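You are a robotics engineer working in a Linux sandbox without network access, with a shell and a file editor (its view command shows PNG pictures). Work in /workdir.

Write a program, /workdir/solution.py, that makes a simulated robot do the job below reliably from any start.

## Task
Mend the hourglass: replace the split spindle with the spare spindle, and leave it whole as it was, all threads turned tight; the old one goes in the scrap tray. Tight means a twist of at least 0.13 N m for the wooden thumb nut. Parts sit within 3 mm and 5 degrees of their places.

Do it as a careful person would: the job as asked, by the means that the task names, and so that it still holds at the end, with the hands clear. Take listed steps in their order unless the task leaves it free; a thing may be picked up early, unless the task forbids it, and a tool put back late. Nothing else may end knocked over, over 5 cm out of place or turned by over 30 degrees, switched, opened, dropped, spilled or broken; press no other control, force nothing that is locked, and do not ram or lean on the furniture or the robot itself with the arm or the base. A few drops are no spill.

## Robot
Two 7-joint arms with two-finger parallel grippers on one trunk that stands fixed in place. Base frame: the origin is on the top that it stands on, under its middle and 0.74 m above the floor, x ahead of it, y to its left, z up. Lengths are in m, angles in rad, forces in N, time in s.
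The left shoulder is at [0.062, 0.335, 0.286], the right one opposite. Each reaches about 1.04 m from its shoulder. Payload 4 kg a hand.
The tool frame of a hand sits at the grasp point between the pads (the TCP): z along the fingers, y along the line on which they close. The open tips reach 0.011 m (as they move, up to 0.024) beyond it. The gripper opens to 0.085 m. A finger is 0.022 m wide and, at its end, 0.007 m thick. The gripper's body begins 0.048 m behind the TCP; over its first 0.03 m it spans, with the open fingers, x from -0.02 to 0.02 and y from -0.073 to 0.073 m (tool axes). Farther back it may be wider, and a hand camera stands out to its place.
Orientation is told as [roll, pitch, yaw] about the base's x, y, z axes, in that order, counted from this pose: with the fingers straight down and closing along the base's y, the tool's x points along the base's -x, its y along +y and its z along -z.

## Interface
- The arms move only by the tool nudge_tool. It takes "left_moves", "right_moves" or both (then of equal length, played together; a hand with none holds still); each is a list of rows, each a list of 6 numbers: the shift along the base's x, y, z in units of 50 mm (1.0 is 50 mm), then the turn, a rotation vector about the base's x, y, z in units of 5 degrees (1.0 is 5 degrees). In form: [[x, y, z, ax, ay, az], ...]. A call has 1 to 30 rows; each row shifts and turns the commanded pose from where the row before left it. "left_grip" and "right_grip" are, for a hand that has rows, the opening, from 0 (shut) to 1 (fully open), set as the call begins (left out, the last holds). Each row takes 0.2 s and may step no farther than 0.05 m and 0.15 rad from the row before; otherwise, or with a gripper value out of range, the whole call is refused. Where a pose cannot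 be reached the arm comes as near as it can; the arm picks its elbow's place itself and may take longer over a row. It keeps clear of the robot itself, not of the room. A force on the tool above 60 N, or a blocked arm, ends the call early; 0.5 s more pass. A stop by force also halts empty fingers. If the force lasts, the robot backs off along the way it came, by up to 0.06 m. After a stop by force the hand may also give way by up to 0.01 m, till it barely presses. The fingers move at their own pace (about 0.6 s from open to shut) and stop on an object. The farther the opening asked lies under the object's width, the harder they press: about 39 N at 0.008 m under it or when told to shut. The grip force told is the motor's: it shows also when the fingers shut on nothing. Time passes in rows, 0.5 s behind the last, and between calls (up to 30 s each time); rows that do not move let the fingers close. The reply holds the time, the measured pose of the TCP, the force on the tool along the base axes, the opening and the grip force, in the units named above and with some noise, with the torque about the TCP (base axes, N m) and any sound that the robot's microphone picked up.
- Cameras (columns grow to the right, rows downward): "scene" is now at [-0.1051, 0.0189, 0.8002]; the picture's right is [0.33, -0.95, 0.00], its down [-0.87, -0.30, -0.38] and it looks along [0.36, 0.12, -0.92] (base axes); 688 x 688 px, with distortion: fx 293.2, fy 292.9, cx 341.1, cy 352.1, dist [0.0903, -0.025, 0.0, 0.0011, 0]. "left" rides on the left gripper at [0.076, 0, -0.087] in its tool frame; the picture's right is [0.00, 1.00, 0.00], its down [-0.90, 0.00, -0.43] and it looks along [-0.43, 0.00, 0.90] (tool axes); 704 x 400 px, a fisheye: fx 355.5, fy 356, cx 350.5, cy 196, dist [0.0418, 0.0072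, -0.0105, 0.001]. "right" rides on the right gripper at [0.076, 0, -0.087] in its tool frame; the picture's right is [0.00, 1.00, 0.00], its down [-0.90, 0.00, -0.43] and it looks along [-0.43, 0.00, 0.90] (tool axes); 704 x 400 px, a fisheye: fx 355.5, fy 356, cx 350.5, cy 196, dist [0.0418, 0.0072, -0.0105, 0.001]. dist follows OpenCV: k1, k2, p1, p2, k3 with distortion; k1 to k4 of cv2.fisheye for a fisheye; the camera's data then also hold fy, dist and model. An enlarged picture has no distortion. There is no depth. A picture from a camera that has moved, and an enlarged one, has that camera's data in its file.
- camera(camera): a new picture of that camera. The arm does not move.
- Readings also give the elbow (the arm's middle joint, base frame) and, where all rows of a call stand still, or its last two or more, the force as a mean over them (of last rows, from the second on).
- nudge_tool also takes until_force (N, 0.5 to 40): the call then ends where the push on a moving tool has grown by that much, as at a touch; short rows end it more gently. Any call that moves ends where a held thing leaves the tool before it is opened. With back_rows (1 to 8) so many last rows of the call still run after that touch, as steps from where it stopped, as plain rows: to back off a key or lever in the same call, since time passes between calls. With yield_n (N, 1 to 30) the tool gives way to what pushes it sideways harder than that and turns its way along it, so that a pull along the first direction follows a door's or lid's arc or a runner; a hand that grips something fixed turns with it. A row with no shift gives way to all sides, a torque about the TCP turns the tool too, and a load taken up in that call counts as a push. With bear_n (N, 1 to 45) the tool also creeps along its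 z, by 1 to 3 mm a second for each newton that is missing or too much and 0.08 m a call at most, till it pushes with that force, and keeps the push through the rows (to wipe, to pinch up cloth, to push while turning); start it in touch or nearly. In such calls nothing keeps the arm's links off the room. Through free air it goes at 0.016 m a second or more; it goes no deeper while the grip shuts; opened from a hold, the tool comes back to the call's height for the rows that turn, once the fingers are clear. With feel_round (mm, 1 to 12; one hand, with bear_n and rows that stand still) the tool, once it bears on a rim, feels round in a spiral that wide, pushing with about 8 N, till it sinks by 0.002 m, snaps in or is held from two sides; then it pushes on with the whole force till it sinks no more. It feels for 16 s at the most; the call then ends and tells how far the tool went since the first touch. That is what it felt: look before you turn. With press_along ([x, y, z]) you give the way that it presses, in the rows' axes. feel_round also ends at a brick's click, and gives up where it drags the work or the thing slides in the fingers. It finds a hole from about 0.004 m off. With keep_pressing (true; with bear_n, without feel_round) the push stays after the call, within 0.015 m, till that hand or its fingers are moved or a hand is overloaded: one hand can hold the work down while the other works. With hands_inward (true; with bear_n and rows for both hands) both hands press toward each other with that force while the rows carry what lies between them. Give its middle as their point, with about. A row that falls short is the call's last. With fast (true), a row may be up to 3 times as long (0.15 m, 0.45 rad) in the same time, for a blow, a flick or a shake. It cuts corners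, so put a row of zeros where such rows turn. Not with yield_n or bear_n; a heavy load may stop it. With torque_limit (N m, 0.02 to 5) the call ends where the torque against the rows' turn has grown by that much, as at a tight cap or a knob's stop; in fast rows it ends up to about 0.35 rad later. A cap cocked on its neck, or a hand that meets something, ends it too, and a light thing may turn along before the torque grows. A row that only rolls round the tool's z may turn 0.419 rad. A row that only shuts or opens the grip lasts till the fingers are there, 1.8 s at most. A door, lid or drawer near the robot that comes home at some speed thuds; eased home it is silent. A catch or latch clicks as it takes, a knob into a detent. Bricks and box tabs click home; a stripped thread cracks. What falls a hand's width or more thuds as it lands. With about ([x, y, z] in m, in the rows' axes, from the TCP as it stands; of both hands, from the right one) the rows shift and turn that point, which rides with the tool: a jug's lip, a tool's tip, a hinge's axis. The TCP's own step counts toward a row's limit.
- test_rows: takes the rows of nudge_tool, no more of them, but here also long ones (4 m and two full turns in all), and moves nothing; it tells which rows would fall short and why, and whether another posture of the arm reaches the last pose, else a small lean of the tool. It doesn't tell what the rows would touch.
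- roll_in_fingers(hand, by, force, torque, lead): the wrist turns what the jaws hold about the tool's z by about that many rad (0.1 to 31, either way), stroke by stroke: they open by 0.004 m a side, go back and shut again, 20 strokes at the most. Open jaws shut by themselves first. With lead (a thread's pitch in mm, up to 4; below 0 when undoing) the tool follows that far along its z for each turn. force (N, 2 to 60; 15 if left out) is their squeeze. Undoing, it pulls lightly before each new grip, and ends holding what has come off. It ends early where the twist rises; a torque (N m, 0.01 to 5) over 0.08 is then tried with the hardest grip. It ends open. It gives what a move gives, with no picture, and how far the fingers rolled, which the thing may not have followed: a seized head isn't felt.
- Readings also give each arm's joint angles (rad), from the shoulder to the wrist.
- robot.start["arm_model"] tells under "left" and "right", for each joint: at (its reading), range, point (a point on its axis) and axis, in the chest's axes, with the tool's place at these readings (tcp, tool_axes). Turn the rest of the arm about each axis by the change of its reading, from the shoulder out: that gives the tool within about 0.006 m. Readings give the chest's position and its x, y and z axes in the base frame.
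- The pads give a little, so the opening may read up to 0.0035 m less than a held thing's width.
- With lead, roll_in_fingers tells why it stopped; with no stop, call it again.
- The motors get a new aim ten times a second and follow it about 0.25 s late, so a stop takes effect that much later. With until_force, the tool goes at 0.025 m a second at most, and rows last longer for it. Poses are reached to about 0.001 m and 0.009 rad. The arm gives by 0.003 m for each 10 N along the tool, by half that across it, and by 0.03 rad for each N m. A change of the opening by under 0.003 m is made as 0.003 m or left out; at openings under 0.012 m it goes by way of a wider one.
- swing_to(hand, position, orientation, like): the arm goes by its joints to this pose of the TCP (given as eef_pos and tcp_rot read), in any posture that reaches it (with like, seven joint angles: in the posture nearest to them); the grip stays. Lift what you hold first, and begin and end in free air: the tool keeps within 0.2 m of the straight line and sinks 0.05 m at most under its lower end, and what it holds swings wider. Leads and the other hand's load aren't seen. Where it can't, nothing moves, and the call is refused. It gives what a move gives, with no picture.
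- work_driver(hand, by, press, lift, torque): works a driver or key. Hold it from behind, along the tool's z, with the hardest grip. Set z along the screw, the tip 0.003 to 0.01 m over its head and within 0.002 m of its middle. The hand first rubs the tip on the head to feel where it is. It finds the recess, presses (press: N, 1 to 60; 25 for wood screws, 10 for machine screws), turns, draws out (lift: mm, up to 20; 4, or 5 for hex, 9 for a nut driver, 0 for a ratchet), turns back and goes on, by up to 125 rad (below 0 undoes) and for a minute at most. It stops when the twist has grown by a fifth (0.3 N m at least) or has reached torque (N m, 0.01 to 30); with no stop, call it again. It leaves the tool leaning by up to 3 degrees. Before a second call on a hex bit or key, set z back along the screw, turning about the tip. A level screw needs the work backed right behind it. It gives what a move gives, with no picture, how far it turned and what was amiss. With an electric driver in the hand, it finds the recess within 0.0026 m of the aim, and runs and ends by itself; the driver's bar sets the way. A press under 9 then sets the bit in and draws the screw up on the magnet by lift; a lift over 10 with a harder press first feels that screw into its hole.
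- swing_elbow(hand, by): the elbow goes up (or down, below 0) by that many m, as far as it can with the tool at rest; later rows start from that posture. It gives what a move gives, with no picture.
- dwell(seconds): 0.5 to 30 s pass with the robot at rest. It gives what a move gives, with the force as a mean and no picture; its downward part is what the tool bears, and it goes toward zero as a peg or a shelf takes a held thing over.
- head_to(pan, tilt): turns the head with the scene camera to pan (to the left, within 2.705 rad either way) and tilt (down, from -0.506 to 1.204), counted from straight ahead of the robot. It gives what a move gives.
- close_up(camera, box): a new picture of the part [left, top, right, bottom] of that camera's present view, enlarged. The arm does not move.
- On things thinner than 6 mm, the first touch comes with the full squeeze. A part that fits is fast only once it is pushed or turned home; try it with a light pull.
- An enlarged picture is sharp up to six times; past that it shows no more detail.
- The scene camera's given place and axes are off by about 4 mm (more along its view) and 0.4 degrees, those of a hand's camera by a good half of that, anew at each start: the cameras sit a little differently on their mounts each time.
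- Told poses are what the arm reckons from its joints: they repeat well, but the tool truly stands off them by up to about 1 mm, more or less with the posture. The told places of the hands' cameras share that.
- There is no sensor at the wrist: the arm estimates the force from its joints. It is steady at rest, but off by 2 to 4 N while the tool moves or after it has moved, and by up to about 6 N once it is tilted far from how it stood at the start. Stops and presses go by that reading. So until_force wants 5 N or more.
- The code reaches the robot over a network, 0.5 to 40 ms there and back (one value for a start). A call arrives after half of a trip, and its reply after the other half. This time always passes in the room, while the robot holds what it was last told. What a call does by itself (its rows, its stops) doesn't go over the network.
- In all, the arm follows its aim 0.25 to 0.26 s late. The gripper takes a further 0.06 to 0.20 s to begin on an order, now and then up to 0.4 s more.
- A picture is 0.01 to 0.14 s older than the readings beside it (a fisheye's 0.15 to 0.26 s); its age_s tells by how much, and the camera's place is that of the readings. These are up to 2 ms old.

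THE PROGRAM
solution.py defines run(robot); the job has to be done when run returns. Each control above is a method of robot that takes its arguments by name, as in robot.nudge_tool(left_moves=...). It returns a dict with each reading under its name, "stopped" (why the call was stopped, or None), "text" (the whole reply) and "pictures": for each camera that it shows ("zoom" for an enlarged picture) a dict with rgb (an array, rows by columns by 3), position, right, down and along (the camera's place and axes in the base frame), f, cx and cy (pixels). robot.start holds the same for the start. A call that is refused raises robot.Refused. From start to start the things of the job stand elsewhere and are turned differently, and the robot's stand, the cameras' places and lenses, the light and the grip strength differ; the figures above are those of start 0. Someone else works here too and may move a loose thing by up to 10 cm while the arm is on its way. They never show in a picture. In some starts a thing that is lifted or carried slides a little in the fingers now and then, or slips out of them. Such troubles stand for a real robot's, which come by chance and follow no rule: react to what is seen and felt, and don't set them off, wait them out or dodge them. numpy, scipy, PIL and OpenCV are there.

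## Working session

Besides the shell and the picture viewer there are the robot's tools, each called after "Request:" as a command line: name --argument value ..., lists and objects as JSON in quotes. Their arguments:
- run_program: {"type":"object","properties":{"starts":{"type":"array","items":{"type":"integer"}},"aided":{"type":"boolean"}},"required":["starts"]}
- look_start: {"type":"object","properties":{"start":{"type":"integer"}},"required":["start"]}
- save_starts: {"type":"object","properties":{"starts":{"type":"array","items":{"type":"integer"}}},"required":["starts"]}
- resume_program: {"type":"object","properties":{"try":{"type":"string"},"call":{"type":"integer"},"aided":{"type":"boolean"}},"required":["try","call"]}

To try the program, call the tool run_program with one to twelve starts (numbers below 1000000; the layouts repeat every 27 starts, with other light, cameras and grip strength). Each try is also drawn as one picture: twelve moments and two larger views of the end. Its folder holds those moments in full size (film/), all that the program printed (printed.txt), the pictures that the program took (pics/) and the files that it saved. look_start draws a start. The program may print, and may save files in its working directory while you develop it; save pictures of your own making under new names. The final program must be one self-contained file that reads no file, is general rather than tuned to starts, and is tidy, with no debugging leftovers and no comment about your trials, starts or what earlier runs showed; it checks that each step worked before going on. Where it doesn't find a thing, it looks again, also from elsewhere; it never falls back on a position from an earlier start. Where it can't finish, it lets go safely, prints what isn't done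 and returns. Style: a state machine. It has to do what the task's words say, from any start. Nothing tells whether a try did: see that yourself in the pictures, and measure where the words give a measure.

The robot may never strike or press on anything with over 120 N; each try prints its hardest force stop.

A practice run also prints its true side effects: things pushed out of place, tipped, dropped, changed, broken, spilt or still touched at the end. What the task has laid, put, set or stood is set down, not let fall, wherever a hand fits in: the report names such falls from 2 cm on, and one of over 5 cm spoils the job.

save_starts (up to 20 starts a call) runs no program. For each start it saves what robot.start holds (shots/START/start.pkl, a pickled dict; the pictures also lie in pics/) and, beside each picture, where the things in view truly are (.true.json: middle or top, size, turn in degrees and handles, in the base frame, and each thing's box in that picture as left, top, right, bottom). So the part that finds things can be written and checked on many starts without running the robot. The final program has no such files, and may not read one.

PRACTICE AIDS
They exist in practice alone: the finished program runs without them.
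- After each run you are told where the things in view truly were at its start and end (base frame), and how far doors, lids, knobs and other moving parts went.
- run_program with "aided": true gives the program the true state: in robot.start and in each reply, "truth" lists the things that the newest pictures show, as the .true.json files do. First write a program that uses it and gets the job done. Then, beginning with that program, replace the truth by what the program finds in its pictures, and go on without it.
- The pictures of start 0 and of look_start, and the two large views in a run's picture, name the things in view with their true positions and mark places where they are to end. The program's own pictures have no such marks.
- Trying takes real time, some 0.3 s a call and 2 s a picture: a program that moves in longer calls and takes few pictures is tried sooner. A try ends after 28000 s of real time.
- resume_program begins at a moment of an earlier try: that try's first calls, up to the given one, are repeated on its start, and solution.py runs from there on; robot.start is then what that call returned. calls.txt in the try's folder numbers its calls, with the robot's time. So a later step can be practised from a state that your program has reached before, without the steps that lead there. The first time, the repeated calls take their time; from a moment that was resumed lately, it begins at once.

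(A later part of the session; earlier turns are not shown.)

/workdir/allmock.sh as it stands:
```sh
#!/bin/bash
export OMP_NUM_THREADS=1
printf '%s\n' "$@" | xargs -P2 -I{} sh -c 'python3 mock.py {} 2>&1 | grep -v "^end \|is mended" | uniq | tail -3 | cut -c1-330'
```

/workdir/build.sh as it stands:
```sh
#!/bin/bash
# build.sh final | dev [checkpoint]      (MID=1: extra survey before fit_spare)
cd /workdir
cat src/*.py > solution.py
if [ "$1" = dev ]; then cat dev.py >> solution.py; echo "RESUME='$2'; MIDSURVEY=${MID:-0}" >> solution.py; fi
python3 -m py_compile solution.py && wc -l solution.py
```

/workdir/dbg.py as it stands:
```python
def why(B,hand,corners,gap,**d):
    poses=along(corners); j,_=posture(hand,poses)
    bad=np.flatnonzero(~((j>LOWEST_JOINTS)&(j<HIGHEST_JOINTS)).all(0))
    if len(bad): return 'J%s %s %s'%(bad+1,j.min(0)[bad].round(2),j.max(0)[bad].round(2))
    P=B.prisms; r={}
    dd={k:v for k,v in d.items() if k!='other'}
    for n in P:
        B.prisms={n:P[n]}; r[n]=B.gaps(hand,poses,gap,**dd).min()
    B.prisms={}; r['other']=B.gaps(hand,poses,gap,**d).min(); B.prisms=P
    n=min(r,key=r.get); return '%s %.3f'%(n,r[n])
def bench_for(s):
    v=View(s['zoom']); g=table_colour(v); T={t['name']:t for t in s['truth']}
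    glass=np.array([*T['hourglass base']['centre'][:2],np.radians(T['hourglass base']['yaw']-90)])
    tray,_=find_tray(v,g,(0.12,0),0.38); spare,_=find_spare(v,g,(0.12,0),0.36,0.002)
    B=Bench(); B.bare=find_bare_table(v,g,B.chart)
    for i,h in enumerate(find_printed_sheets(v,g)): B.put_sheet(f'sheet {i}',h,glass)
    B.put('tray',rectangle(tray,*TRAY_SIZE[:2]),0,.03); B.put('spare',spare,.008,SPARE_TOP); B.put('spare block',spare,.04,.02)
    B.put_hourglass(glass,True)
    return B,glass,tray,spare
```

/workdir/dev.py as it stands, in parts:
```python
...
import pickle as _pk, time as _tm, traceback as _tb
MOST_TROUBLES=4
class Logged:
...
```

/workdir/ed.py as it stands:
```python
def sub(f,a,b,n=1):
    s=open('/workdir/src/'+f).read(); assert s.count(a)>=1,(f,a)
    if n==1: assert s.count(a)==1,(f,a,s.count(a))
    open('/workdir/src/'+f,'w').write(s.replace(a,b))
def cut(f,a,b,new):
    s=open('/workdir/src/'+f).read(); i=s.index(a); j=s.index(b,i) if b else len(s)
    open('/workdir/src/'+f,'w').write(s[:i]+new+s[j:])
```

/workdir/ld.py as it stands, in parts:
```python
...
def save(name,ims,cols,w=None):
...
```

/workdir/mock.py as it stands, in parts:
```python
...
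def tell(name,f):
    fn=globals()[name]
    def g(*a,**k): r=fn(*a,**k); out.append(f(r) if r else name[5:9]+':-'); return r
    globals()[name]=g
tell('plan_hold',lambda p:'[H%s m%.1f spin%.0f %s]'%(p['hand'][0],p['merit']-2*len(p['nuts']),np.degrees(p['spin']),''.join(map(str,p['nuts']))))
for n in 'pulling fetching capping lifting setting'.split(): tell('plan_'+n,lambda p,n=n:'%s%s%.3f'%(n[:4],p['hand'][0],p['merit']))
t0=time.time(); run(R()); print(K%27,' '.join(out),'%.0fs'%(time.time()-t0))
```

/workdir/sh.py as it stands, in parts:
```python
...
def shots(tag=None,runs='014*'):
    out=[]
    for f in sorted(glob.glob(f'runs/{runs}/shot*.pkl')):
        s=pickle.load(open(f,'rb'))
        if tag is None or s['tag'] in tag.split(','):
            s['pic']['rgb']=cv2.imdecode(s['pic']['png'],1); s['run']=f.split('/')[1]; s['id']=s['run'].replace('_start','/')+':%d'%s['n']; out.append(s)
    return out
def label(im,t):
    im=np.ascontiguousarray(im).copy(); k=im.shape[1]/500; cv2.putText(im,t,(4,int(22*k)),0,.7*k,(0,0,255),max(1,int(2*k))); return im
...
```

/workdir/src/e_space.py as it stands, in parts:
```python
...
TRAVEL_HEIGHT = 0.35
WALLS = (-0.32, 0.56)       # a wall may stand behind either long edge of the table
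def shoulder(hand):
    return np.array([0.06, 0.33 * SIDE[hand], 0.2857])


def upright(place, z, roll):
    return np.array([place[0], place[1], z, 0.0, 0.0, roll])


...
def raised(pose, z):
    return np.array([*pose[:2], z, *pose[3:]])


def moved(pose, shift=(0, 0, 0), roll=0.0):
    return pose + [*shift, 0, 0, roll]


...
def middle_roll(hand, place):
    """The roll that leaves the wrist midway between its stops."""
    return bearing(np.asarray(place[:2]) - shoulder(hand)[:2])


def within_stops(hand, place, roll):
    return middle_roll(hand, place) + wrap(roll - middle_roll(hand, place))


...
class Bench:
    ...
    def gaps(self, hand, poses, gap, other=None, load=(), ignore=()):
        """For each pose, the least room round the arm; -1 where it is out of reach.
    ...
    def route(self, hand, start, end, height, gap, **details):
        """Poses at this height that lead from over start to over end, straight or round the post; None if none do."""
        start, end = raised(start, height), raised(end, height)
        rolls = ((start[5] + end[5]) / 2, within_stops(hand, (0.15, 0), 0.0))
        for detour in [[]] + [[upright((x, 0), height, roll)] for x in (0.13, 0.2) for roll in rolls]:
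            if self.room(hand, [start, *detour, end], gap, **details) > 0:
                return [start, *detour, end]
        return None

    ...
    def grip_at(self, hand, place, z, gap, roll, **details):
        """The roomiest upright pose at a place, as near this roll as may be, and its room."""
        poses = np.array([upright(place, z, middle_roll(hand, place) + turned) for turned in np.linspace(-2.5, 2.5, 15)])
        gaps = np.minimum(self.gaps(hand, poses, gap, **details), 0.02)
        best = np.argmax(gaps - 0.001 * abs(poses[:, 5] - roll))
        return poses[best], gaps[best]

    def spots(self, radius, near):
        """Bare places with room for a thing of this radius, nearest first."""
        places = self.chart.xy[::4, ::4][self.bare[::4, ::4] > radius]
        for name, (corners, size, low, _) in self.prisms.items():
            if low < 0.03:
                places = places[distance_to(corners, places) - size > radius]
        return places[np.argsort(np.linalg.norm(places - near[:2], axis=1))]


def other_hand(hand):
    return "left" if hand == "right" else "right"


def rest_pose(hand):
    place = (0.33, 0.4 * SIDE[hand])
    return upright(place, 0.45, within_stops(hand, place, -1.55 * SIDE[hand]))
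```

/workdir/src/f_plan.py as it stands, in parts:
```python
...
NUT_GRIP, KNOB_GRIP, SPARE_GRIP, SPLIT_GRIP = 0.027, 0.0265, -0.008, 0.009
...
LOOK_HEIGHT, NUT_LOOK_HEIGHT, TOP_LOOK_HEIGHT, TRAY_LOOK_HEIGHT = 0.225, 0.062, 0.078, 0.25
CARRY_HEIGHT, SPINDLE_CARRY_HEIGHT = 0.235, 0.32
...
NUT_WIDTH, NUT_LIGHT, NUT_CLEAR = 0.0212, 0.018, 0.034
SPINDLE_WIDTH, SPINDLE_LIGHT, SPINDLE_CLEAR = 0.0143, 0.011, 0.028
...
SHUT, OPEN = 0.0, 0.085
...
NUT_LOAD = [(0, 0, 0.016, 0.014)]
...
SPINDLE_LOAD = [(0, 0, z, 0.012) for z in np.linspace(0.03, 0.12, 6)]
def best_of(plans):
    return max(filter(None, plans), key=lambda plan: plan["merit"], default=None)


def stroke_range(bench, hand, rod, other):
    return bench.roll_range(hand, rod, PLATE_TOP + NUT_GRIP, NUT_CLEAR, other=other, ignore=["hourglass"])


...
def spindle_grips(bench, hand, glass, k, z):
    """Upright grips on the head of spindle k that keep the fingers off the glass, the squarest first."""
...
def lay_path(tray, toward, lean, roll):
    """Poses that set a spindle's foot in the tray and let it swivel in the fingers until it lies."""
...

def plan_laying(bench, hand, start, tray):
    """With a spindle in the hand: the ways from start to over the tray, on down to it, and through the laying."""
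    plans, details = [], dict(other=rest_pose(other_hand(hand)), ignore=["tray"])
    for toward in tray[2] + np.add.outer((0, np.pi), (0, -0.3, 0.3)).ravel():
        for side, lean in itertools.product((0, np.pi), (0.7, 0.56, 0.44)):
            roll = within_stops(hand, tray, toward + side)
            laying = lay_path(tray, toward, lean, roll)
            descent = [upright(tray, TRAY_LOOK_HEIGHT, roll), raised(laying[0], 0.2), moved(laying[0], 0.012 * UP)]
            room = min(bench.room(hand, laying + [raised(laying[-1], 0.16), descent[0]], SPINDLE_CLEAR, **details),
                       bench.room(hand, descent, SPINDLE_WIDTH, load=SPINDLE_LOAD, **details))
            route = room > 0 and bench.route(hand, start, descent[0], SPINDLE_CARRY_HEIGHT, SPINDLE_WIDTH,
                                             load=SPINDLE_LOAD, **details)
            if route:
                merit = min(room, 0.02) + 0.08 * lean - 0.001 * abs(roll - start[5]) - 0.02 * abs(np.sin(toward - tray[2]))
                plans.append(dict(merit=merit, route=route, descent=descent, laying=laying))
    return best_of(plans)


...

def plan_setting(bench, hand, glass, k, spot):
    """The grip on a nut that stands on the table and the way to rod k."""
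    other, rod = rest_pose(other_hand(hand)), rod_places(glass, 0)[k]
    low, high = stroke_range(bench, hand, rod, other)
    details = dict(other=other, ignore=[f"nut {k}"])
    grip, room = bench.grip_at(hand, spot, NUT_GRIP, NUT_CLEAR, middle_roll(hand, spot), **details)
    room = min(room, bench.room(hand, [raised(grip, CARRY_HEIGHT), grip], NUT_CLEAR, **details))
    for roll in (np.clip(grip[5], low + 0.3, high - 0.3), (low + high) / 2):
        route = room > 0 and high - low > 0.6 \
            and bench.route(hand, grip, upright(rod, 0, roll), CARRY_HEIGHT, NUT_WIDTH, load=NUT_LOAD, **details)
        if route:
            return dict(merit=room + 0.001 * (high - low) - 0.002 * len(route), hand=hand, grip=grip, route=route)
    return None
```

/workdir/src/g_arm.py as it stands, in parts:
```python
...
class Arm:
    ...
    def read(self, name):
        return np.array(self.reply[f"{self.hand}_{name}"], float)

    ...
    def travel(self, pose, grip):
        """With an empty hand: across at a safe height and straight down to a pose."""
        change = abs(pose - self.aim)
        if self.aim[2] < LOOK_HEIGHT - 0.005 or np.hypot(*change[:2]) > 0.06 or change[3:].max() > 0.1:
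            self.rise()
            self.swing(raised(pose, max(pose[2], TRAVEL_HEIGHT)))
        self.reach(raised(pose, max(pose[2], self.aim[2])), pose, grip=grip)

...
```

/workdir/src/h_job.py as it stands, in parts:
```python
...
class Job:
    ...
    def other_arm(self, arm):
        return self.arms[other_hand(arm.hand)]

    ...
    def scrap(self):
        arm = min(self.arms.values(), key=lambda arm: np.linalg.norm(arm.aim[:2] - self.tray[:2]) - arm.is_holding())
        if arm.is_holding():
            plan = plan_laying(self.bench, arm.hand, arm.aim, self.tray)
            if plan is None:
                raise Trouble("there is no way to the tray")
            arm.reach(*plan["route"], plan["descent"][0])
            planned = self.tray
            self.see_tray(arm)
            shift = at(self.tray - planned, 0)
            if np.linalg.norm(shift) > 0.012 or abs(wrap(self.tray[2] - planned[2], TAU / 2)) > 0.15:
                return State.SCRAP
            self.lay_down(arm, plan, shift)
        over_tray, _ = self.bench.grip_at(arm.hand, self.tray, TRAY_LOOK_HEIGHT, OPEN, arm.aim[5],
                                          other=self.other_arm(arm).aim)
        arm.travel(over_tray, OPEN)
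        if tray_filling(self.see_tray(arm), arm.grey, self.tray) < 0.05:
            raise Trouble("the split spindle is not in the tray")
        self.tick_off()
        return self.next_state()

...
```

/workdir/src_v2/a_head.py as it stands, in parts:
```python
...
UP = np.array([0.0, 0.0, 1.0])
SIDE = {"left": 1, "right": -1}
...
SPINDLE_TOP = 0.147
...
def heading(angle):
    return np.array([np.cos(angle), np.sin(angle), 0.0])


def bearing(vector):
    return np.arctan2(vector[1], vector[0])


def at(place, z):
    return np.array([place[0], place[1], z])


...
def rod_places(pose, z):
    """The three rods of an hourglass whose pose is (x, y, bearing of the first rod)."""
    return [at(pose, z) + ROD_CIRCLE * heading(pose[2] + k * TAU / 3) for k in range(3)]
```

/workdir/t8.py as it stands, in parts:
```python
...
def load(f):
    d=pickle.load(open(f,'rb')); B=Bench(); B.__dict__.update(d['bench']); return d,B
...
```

```bash
cd /workdir; export OMP_NUM_THREADS=1; cat > t10.py <<'E'
exec(open('t8.py').read().split("if __name__")[0])
for f in ('/tmp/mock/26/ck289_SET_NUT.pkl','/tmp/mock/4/ck268_SET_NUT.pkl'):
    d,B=load(f); J=d['job']; k=min(J['parked']); spot=J['parked'][k]; rod=rod_places(J['glass'],0)[k]; print(f,k,spot.round(3),rod.round(3),J['glass'].round(3),J['home'])
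    for h in SIDE:
        other=rest_pose(other_hand(h)); lo,hi=stroke_range(B,h,rod,other); det=dict(other=other,ignore=[f'nut {k}'])
        g,room=B.grip_at(h,spot,NUT_GRIP,NUT_CLEAR,middle_roll(h,spot),**det)
        print(' ',h,round(lo,2),round(hi,2),'grip',round(g[5],2),round(room,3),why(B,h,[raised(g,CARRY_HEIGHT),g],NUT_CLEAR,**det),'|',why(B,h,[raised(g,CARRY_HEIGHT),upright(rod,CARRY_HEIGHT,(lo+hi)/2)],NUT_WIDTH,load=NUT_LOAD,**det))
E
python3 t10.py
```

```text
/tmp/mock/26/ck289_SET_NUT.pkl 2 [-0.078 -0.114] [ 0.196 -0.097  0.   ] [ 0.15  -0.106  2.286] 0.19198621771937624
  left -3.91 1.39 grip -1.87 -0.034 post 5 -0.034 | post 7 -0.000
  right -1.61 3.69 grip 2.14 0.02 post 4 0.008 | post 3 -0.026
/tmp/mock/4/ck268_SET_NUT.pkl 1 [-0.078 -0.114] [0.178 0.05  0.   ] [ 0.148  0.014 -1.221] -3.6651914291880923
  left -3.82 1.48 grip -1.87 -0.034 post 5 -0.034 | post 7 -0.000
  right -1.38 3.92 grip 2.5 0.02 tray 0.026 | post 3 -0.056
```

```bash
cd /workdir; python3 - <<'E'
from ed import *
cut('f_plan.py','def plan_setting',None,'''def plan_setting(bench, hand, glass, k, spot):
    """The grip on a nut that stands on the table and the way to rod k."""
    plans, details = [], dict(other=rest_pose(other_hand(hand)), ignore=[f"nut {k}"])
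    rod = rod_places(glass, 0)[k]
    low, high = stroke_range(bench, hand, rod, details["other"])
    for roll in middle_roll(hand, spot) + np.linspace(-2.5, 2.5, 15):
        grip, seat = upright(spot, NUT_GRIP, roll), upright(rod, 0, np.clip(roll, low + 0.4, high - 0.4))
        room = bench.room(hand, [raised(grip, CARRY_HEIGHT), grip], NUT_CLEAR, **details)
        route = room > 0 and high - low > 0.8 \\
            and bench.route(hand, grip, seat, CARRY_HEIGHT, NUT_WIDTH, load=NUT_LOAD, **details)
        if route:
            merit = min(room, 0.02) + 0.001 * (high - low - abs(roll - middle_roll(hand, rod))) - 0.002 * len(route)
            plans.append(dict(merit=merit, hand=hand, grip=grip, route=route))
    return best_of(plans)
''')
cut('e_space.py','        rolls = ((start[5] + end[5]) / 2','            if self.room(hand, [start, *detour','''        places = ((0.13, 0), (0.2, 0), (0.08, 0.15 * SIDE[hand]))
        rolls = ((start[5] + end[5]) / 2, within_stops(hand, (0.15, 0), 0.0))
        for detour in [[]] + [[upright(place, height, roll)] for place in places for roll in rolls]:
''')
sub('e_space.py','''        """Bare places with room for a thing of this radius, nearest first."""''','''        """Bare places with room for a thing of this radius: near ones first, and those behind the post last."""''')
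sub('e_space.py','''np.argsort(np.linalg.norm(places - near[:2], axis=1))]''','''np.argsort(np.linalg.norm(places - near[:2], axis=1) + 2 * np.maximum(0.05 - places[:, 0], 0))]''')
E
./build.sh dev; sed -i "s/'pulling fetching capping lifting setting'/'pulling fetching capping lifting setting'/; s/'%s%s%.3f'%(n\[:4\],p\['hand'\]\[0\],p\['merit'\])/'%s%s%d'%(n[:2],p['hand'][0].upper(),p['merit']*1000)/; s/name\[5:9\]+':-'/name[5:7]+'-'/" mock.py; time ./allmock.sh 18 3 6 23 20 26 12 4 0 1 2 5 7 8 9 10 11 13 14 15 16 17 19 21
```

```text
1849 solution.py
18 [Hr m0.6 spin20 01] [Hr m1.0 spin0 01] [Hr m0.6 spin0 2] liL-200 liR-198 puL74 puR74 feL18 fe- ca- caR19 seL19 seR20 seL19 seR20 seL13 se- [Hr m1.1 spin0 01] [Hr m0.7 spin120 2] [Hr m1.1 spin0 2] 19s
3 [Hl m0.4 spin40 01] [Hl m0.8 spin0 01] [Hl m0.4 spin120 2] [Hl m0.8 spin0 2] liL-35 liR0 puL56 pu- fe- feR19 ca- caR19 seL19 seR19 se- seR20 se- seR19 [Hl m0.8 spin0 02] [Hl m0.4 spin120 1] [Hl m0.8 spin0 1] 22s
6 [Hr m1.6 spin0 12] [Hr m1.0 spin120 0] [Hr m1.4 spin0 0] li- liR-188 puL67 puR75 feL16 fe- ca- caR19 seL20 seR21 seL18 se- seL15 se- [Hr m1.4 spin0 01] [Hr m1.2 spin-120 2] [Hr m1.6 spin0 2] 29s
20 [Hl m1.9 spin0 01] [Hl m1.3 spin120 2] [Hl m1.7 spin0 2] liL-51 liR-52 puL75 pu- fe- feR6 caL19 ca- seL12 seR13 seL20 seR19 seL21 seR21 [Hl m1.7 spin0 01] [Hl m1.7 spin0 2] 22s
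23 [Hl m1.7 spin0 12] [Hr m0.7 spin120 0] [Hr m1.1 spin0 0] li- liR-171 puL75 puR75 feL1 fe- ca- caR19 seL21 seR21 se- seR18 se- seR20 [Hl m1.6 spin0 01] [Hl m1.4 spin-120 2] [Hl m1.8 spin0 2] 48s
12 [Hl m1.9 spin0 01] [Hr m1.4 spin0 2] liL-59 liR-55 puL59 pu- fe- feR19 ca- caR19 se- seR20 seL19 seR21 seL18 seR19 [Hl m1.9 spin0 01] [Hr m1.4 spin0 2] 21s
26 [Hl m1.8 spin0 12] [Hl m1.2 spin120 0] [Hl m1.6 spin0 0] liL-174 liR-184 pu- puR75 feL5 fe- caL5 ca- se- seR20 seL17 seR19 se- seR20 [Hl m1.6 spin0 01] [Hl m1.4 spin-120 2] [Hl m1.8 spin0 2] 28s
0 [Hr m1.8 spin0 12] [Hl m1.8 spin0 0] liL-70 liR-162 pu- puR52 feL19 fe- caL19 ca- seL21 seR20 seL18 seR20 seL20 se- [Hr m1.8 spin0 12] [Hl m1.8 spin0 0] 19s
4 [Hl m1.6 spin0 01] [Hl m1.3 spin140 2] [Hl m1.7 spin0 2] liL-240 liR15 puL74 pu- fe- feR5 ca- caR19 se- seR18 se- seR20 se- seR18 [Hl m1.7 spin0 02] [Hl m1.3 spin120 1] [Hl m1.7 spin0 1] 26s
1 [Hl m1.4 spin0 01] [Hl m0.8 spin120 2] [Hl m1.2 spin0 2] liL-17 liR6 puL57 pu- fe- feR19 ca- caR19 se- seR20 seL17 seR17 se- seR19 [Hl m1.2 spin0 02] [Hl m1.0 spin-120 1] [Hl m1.4 spin0 1] 19s
2 [Hl m1.7 spin0 02] [Hr m1.6 spin0 1] liL33 liR-192 puL75 puR75 feL19 fe- caL19 ca- seL21 seR21 seL17 seR20 se- seR20 [Hr m1.9 spin0 12] [Hl m1.7 spin0 0] 29s
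5 [Hl m1.9 spin0 02] [Hr m1.9 spin0 1] liL-58 liR-142 puL74 puR74 feL3 fe- caL19 ca- seL13 seR21 seL20 seR21 seL21 seR19 [Hl m1.9 spin0 02] [Hr m1.9 spin0 1] 25s
7 [Hl m1.8 spin0 01] [Hl m1.2 spin120 2] [Hl m1.6 spin0 2] liL0 liR5 puL60 pu- fe- feR19 ca- caR19 se- seR20 seL20 seR19 se- seR19 [Hl m1.6 spin0 02] [Hl m1.4 spin-120 1] [Hl m1.8 spin0 1] 27s
8 [Hl m1.5 spin0 01] [Hl m0.9 spin120 2] [Hl m1.3 spin0 2] liL-24 liR7 puL75 pu- fe- feR7 ca- caR19 seL19 seR19 se- seR18 se- seR19 [Hl m1.3 spin0 02] [Hl m1.1 spin-120 1] [Hl m1.5 spin0 1] 24s
9 [Hl m1.9 spin0 01] [Hl m1.3 spin120 2] [Hl m1.7 spin0 2] liL31 liR31 puL57 pu- fe- feR19 caL19 caR19 seL21 seR21 se- seR20 se- seR19 [Hl m1.7 spin0 02] [Hl m1.5 spin-120 1] [Hl m1.9 spin0 1] 28s
10 [Hl m1.7 spin0 01] [Hr m1.7 spin0 2] liL-13 liR4 puL59 pu- fe- feR19 ca- caR19 se- seR19 seL21 seR19 seL20 seR21 [Hl m1.7 spin0 01] [Hr m1.7 spin0 2] 20s
11 [Hl m1.7 spin0 12] [Hl m1.1 spin120 0] [Hl m1.5 spin0 0] liL-89 liR-187 pu- puR48 feL19 fe- caL19 ca- seL20 seR20 se- seR20 seL20 seR20 [Hl m1.5 spin0 01] [Hl m1.3 spin-120 2] [Hl m1.7 spin0 2] 25s
13 [Hl m1.8 spin0 12] [Hr m1.6 spin0 0] liL-18 liR-90 pu- puR75 feL19 feR19 caL19 ca- seL21 seR20 se- seR19 seL21 seR20 [Hl m1.8 spin0 12] [Hr m1.8 spin0 0] 33s
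14 [Hl m1.7 spin0 01] [Hl m1.1 spin120 2] [Hl m1.5 spin0 2] liL9 liR15 puL56 pu- fe- feR19 caL18 caR17 seL20 seR19 se- seR21 se- seR20 [Hl m1.5 spin0 02] [Hl m1.3 spin-120 1] [Hl m1.7 spin0 1] 20s
15 [Hl m1.9 spin0 01] [Hl m1.3 spin120 2] [Hl m1.7 spin0 2] liL8 liR33 puL74 pu- fe- feR8 ca- caR19 se- seR21 seL18 seR18 se- seR19 [Hl m1.7 spin0 02] [Hl m1.5 spin-120 1] [Hl m1.9 spin0 1] 24s
Could not take the split spindle off: neither hand has room for it.
Not done: take the split spindle off; lay the split spindle in the tray; fit the spare spindle; put the top back; set a nut on its rod; set a nut on its rod; set a nut on its rod; screw a nut tight; screw a nut tight; screw a nut tight; turn the hourglass back to how it stood; check the hourglass.
16 [Hr m1.8 spin0 12] [Hl m1.7 spin0 0] liL-50 liR-228 pu- pu- pu- pu- pu- pu- pu- pu- pu- pu- 36s
17 [Hl m1.6 spin0 01] [Hl m1.0 spin120 2] [Hl m1.4 spin0 2] liL-13 liR1 puL69 pu- fe- feR19 ca- caR19 seL18 seR17 seL20 seR20 se- seR20 [Hl m1.4 spin0 02] [Hl m1.2 spin-120 1] [Hl m1.6 spin0 1] 24s
21 [Hl m0.8 spin20 02] [Hl m1.2 spin0 02] [Hr m1.0 spin0 1] liL-88 liR11 puL74 pu- fe- feR5 ca- caR19 seL19 seR19 seL20 seR21 seL20 seR19 [Hl m1.2 spin0 02] [Hr m1.0 spin0 1] 23s
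19 [Hr m1.7 spin0 12] [Hl m0.9 spin120 0] [Hl m1.3 spin0 0] liL-229 liR-232 pu- puR74 feL7 fe- caL6 ca- se- seR19 seL20 seR20 seL19 se- [Hr m1.5 spin0 01] [Hr m1.3 spin-120 2] [Hr m1.7 spin0 2] 42s
real	5m33.537s
user	10m36.589s
sys	0m6.172s
```

```bash
cd /workdir; export OMP_NUM_THREADS=1; cat > t10.py <<'E'
exec(open('t8.py').read().split("if __name__")[0])
for L in sys.argv[1:]:
    f=sorted(glob.glob(f'/tmp/mock/{L}/ck*PULL_SPLIT.pkl'))[0]
    d,B=load(f); J=d['job']; tray=J['tray']; print(f,J['glass'].round(3),tray.round(3),rod_places(J['glass'],0)[0].round(3))
    for h in SIDE:
        G=spindle_grips(B,h,J['glass'],0,SPINDLE_TOP+SPLIT_GRIP); print(h,len(G))
        if not G: continue
        det=dict(other=rest_pose(other_hand(h)),ignore=['tray'])
        for toward in tray[2]+np.array([0,np.pi]):
          for side in (0,np.pi):
            roll=within_stops(h,tray,toward+side); lean=.44; laying=lay_path(tray,toward,lean,roll); de=[upright(tray,TRAY_LOOK_HEIGHT,roll),raised(laying[0],.2),moved(laying[0],.012*UP)]
            print('  ',round(toward,1),round(roll,1),why(B,h,laying,SPINDLE_CLEAR,**det),'|',why(B,h,de[:1],SPINDLE_WIDTH,load=SPINDLE_LOAD,**det),'|',why(B,h,de[1:],SPINDLE_WIDTH,load=SPINDLE_LOAD,**det),'|',why(B,h,[raised(de[0],.32)],SPINDLE_WIDTH,**det))
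E
python3 t10.py 16 11
```

```text
/tmp/mock/16/ck149_PULL_SPLIT.pkl [ 0.197 -0.016 -0.436] [0.09  0.208 0.   ] [ 0.24  -0.036  0.   ]
left 6
   0.0 0.0 J[4 5 6] [ 2.56 -1.74  0.04] [2.81 3.14 0.77] | left column 0.021 | J[4] [2.41] [2.54] | left column 0.055
   0.0 -3.1 J[4 5 6] [ 2.56 -1.74  0.04] [2.81 3.14 0.77] | left column 0.021 | J[4] [2.41] [2.54] | left column 0.055
   3.1 -3.1 J[4 5] [2.68 0.5 ] [2.91 3.14] | left column 0.021 | J[4] [2.51] [2.65] | left column 0.055
   3.1 0.0 J[4 5 7] [ 2.68  0.5  -2.74] [2.91 3.14 3.02] | left column 0.021 | J[4] [2.51] [2.65] | left column 0.055
right 6
   0.0 0.0 other 0.006 | other -0.001 | other 0.006 | other -0.002
   0.0 3.1 other 0.006 | other -0.001 | other 0.006 | other -0.002
   3.1 3.1 other -0.011 | other -0.001 | other -0.010 | other -0.002
   3.1 0.0 other -0.011 | other -0.001 | other -0.010 | other -0.002
/tmp/mock/11/ck165_PULL_SPLIT.pkl [0.185 0.046 2.251] [0.094 0.208 0.   ] [0.155 0.083 0.   ]
left 5
   0.0 -0.0 J[4 5 6] [ 2.55 -1.48  0.04] [2.8  3.14 0.78] | left column 0.022 | J[4] [2.41] [2.53] | left column 0.056
   0.0 -3.1 J[4 5 6] [ 2.55 -1.48  0.04] [2.8  3.14 0.78] | left column 0.022 | J[4] [2.41] [2.53] | left column 0.056
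   3.1 -3.1 J[4 5] [ 2.68 -3.14] [2.91 2.82] | left column 0.022 | J[4] [2.51] [2.66] | left column 0.056
   3.1 -0.0 J[4 5 7] [ 2.68 -3.14 -2.74] [2.91 2.82 2.96] | left column 0.022 | J[4] [2.51] [2.66] | left column 0.056
right 6
   0.0 0.0 other 0.008 | other 0.001 | other 0.009 | other 0.000
   0.0 3.1 other 0.008 | other 0.001 | other 0.009 | other 0.000
   3.1 3.1 other -0.012 | other 0.001 | other -0.009 | other 0.000
   3.1 0.0 other -0.012 | other 0.001 | other -0.009 | other 0.000
```

```bash
cd /workdir; python3 - <<'E'
from ed import *
sub('f_plan.py','''def plan_laying(''','''def over_tray(hand, tray):
    """From where a hand looks at the tray: a little to the side that is away from the other arm."""
    return at(tray, 0) + 0.025 * heading(bearing(at(tray, 0) - shoulder(other_hand(hand))))


def plan_laying(''')
sub('f_plan.py','''            descent = [upright(tray, TRAY_LOOK_HEIGHT, roll), raised(laying[0], 0.2), moved(laying[0], 0.012 * UP)]
''','''            descent = [upright(over_tray(hand, tray), TRAY_LOOK_HEIGHT, roll), raised(laying[0], 0.2),
                       moved(laying[0], 0.012 * UP)]
''')
sub('f_plan.py','''laying + [raised(laying[-1], 0.16), descent[0]], SPINDLE_CLEAR''','''laying + [raised(laying[-1], TRAVEL_HEIGHT)], SPINDLE_CLEAR''')
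sub('h_job.py','''        over_tray, _ = self.bench.grip_at(arm.hand, self.tray, TRAY_LOOK_HEIGHT, OPEN, arm.aim[5],
                                          other=self.other_arm(arm).aim)
        arm.travel(over_tray, OPEN)
''','''        outlook, _ = self.bench.grip_at(arm.hand, over_tray(arm.hand, self.tray), TRAY_LOOK_HEIGHT, OPEN, arm.aim[5],
                                        other=self.other_arm(arm).aim)
        arm.travel(outlook, OPEN)
''')
E
./build.sh dev; ./allmock.sh 16 0 11 3 | cut -c1-200;  cat > v9.py <<'E'
import glob,sys
exec(''.join(open(f).read() for f in sorted(glob.glob('src/[a-f]_*.py'))))
from sh import *
ims=[]
for s in shots('see_tray,see_hourglass,inspect','017_start79'):
    if s['tag']=='see_tray' or s['n']>480: ims.append(label(cv2.resize(s['pic']['rgb'],(380,380)),s['id']))
for s in shots('survey','017_start57')[2:4]: ims.append(label(cv2.resize(s['pic']['rgb'],(380,380)),s['id']))
save('pics/a.png',ims,5)
E
python3 v9.py; grep -h "fit_heights\|tray_filling\|find_split" runs/017*/log.txt; ./lg.sh 017_start57 49 66 150 | grep -v "^[0-9]* [lr] n1 " | sed -E 's/cherry[12]\([^)]*\)|split1\([^)]*\)|nut[123]\([^)]*\)//g'
```

```text
1855 solution.py
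0 [Hr m1.8 spin0 12] [Hl m1.8 spin0 0] liL-70 liR-162 pu- puR75 feL19 fe- caL19 ca- seL21 seR20 seL18 seR20 seL20 se- [Hr m1.8 spin0 12] [Hl m1.8 spin0 0] 15s
16 [Hr m1.8 spin0 12] [Hl m1.7 spin0 0] liL-50 liR-228 pu- puR75 feL19 fe- caL19 ca- seL21 seR21 seL17 seR19 seL21 se- [Hr m1.8 spin0 12] [Hl m1.7 spin0 0] 20s
11 [Hl m1.7 spin0 12] [Hl m1.1 spin120 0] [Hl m1.5 spin0 0] liL-89 liR-187 pu- puR73 feL19 fe- caL19 ca- seL20 seR20 se- seR20 seL20 seR20 [Hl m1.5 spin0 01] [Hl m1.3 spin-120 2] [Hl m1.7 spin0 2] 24s
3 [Hl m0.4 spin40 01] [Hl m0.8 spin0 01] [Hl m0.4 spin120 2] [Hl m0.8 spin0 2] liL-35 liR0 puL74 pu- fe- feR19 ca- caR19 seL19 seR19 se- seR20 se- seR19 [Hl m0.8 spin0 02] [Hl m0.4 spin120 1] [Hl m0.8
    ~ find_split 0.23 1
    ~ tray_filling 0.15 
    ~ find_split 0.32 0
    ~ tray_filling 0.15 
    ~ find_split 0.29 1
    ~ tray_filling 0.15 
    ~ fit_heights [0.9  0.9  0.88] [0.5, 0.5, 0.5]
 ~ find_hourglass 0.49 [176.5,-7.4,832.1]
 ~ match_outlines [0.9 0.9 0.92] 
 > see_hourglass [176.6,-6.2,819.4]
== steady 49 t94
50 l n6 [177.0,-5.7,350.0] r[119.1] F[0.3,-0.2,-0.5] Tz-0.16 g84.7/0
51 swing l n0 [176.7,-6.2,349.7] r[99.3] F[1.5,0.3,0.8] Tz-0.16 g84.7/0
52 l n8 [176.4,-6.2,224.5] r[99.4] F[1.6,-0.8,2.1] Tz-0.08 g84.7/0
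 ~ find_hourglass 0.51 [175.9,-7.6,819.4]
 ~ match_outlines [0.9 0.94 0.9 ] 
 > see_hourglass [176.6,-6.0,819.4]
55 l n4 [176.3,-6.4,224.8] r[99.3] F[1.5,-0.7,1.8] Tz-0.11 g40.5/0
56 l n2 [177.2,-5.5,225.1] r[99.4] F[2.0,-0.3,0.2] Tz-0.05 g40.1/0
57 l n5 [176.8,-6.2,193.3] r[99.4] F[2.0,0.2,2.4] Tz0.08 g40.1/0
58 l n2 [176.6,-6.4,188.2] r[99.4] F[1.4,-1.0,1.8] Tz0.05 g40.1/0
 > line_up miss [ 0.02 -0.39] tip [0 0 0] aim off [ 0.2 -0.2 -0.3]
59 l n2 [176.9,-6.5,188.3] r[99.4] F[2.8,-1.0,2.2] Tz0.05 g26.5/30 | top1(176,-8,162 y-103 t0) 
60 l n4 [176.6,-6.4,188.1] r[119.1] F[0.3,-1.4,1.7] Tz-0.09 g26.5/31 | base1(177,-8,86 y-84 t0)  
61 l n2 [176.6,-6.4,188.0] r[119.2] F[1.1,-1.1,1.9] Tz-0.14 g40.1/0
62 l n3 [176.5,-6.1,225.0] r[119.2] F[0.7,-0.9,-0.7] Tz-0.1 g40.1/0
63 l n4 [176.5,-6.1,224.9] r[119.2] F[0.7,-0.7,-0.6] Tz-0.09 g85.3/0
 ~ find_hourglass 0.49 [176.6,-6.7,1169.4]
 ~ match_outlines [0.92 0.94 0.98] 
 > see_hourglass [176.6,-5.7,1154.1]
== steady 65 t115
66 l n6 [176.1,-5.4,349.8] r[119.2] F[0.7,0.2,0.3] Tz-0.04 g85.3/0
```

View /workdir/pics/a.png

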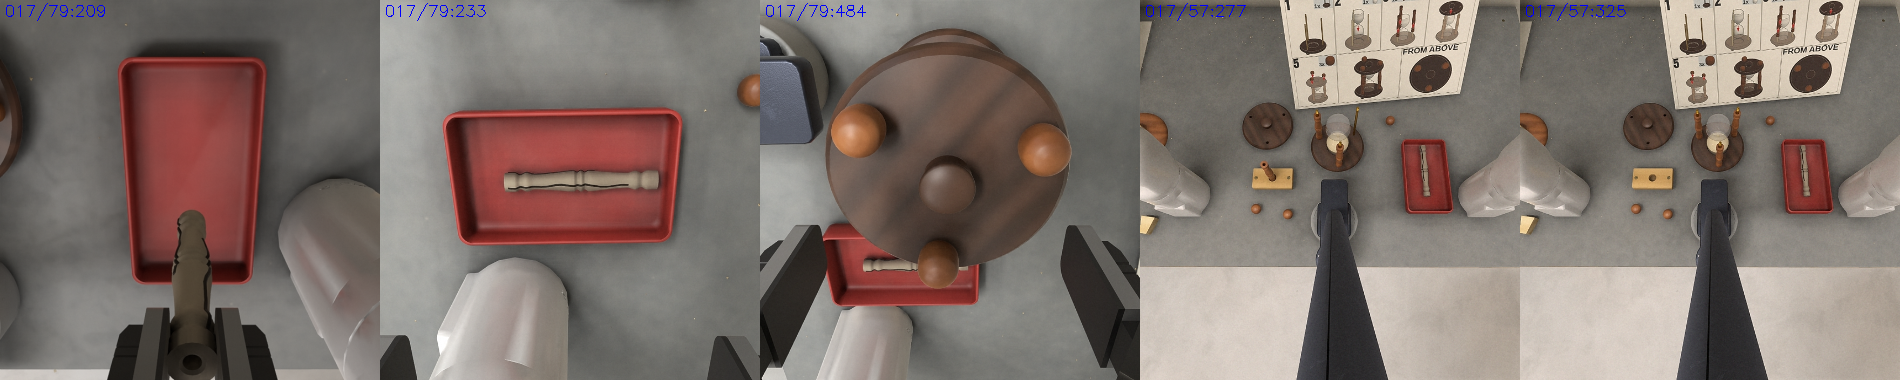

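```bash
cd /workdir; sed -i 's/^MOST_TROUBLES=4/MOST_TROUBLES=6/' dev.py; ./build.sh dev
```

```text
1855 solution.py
```

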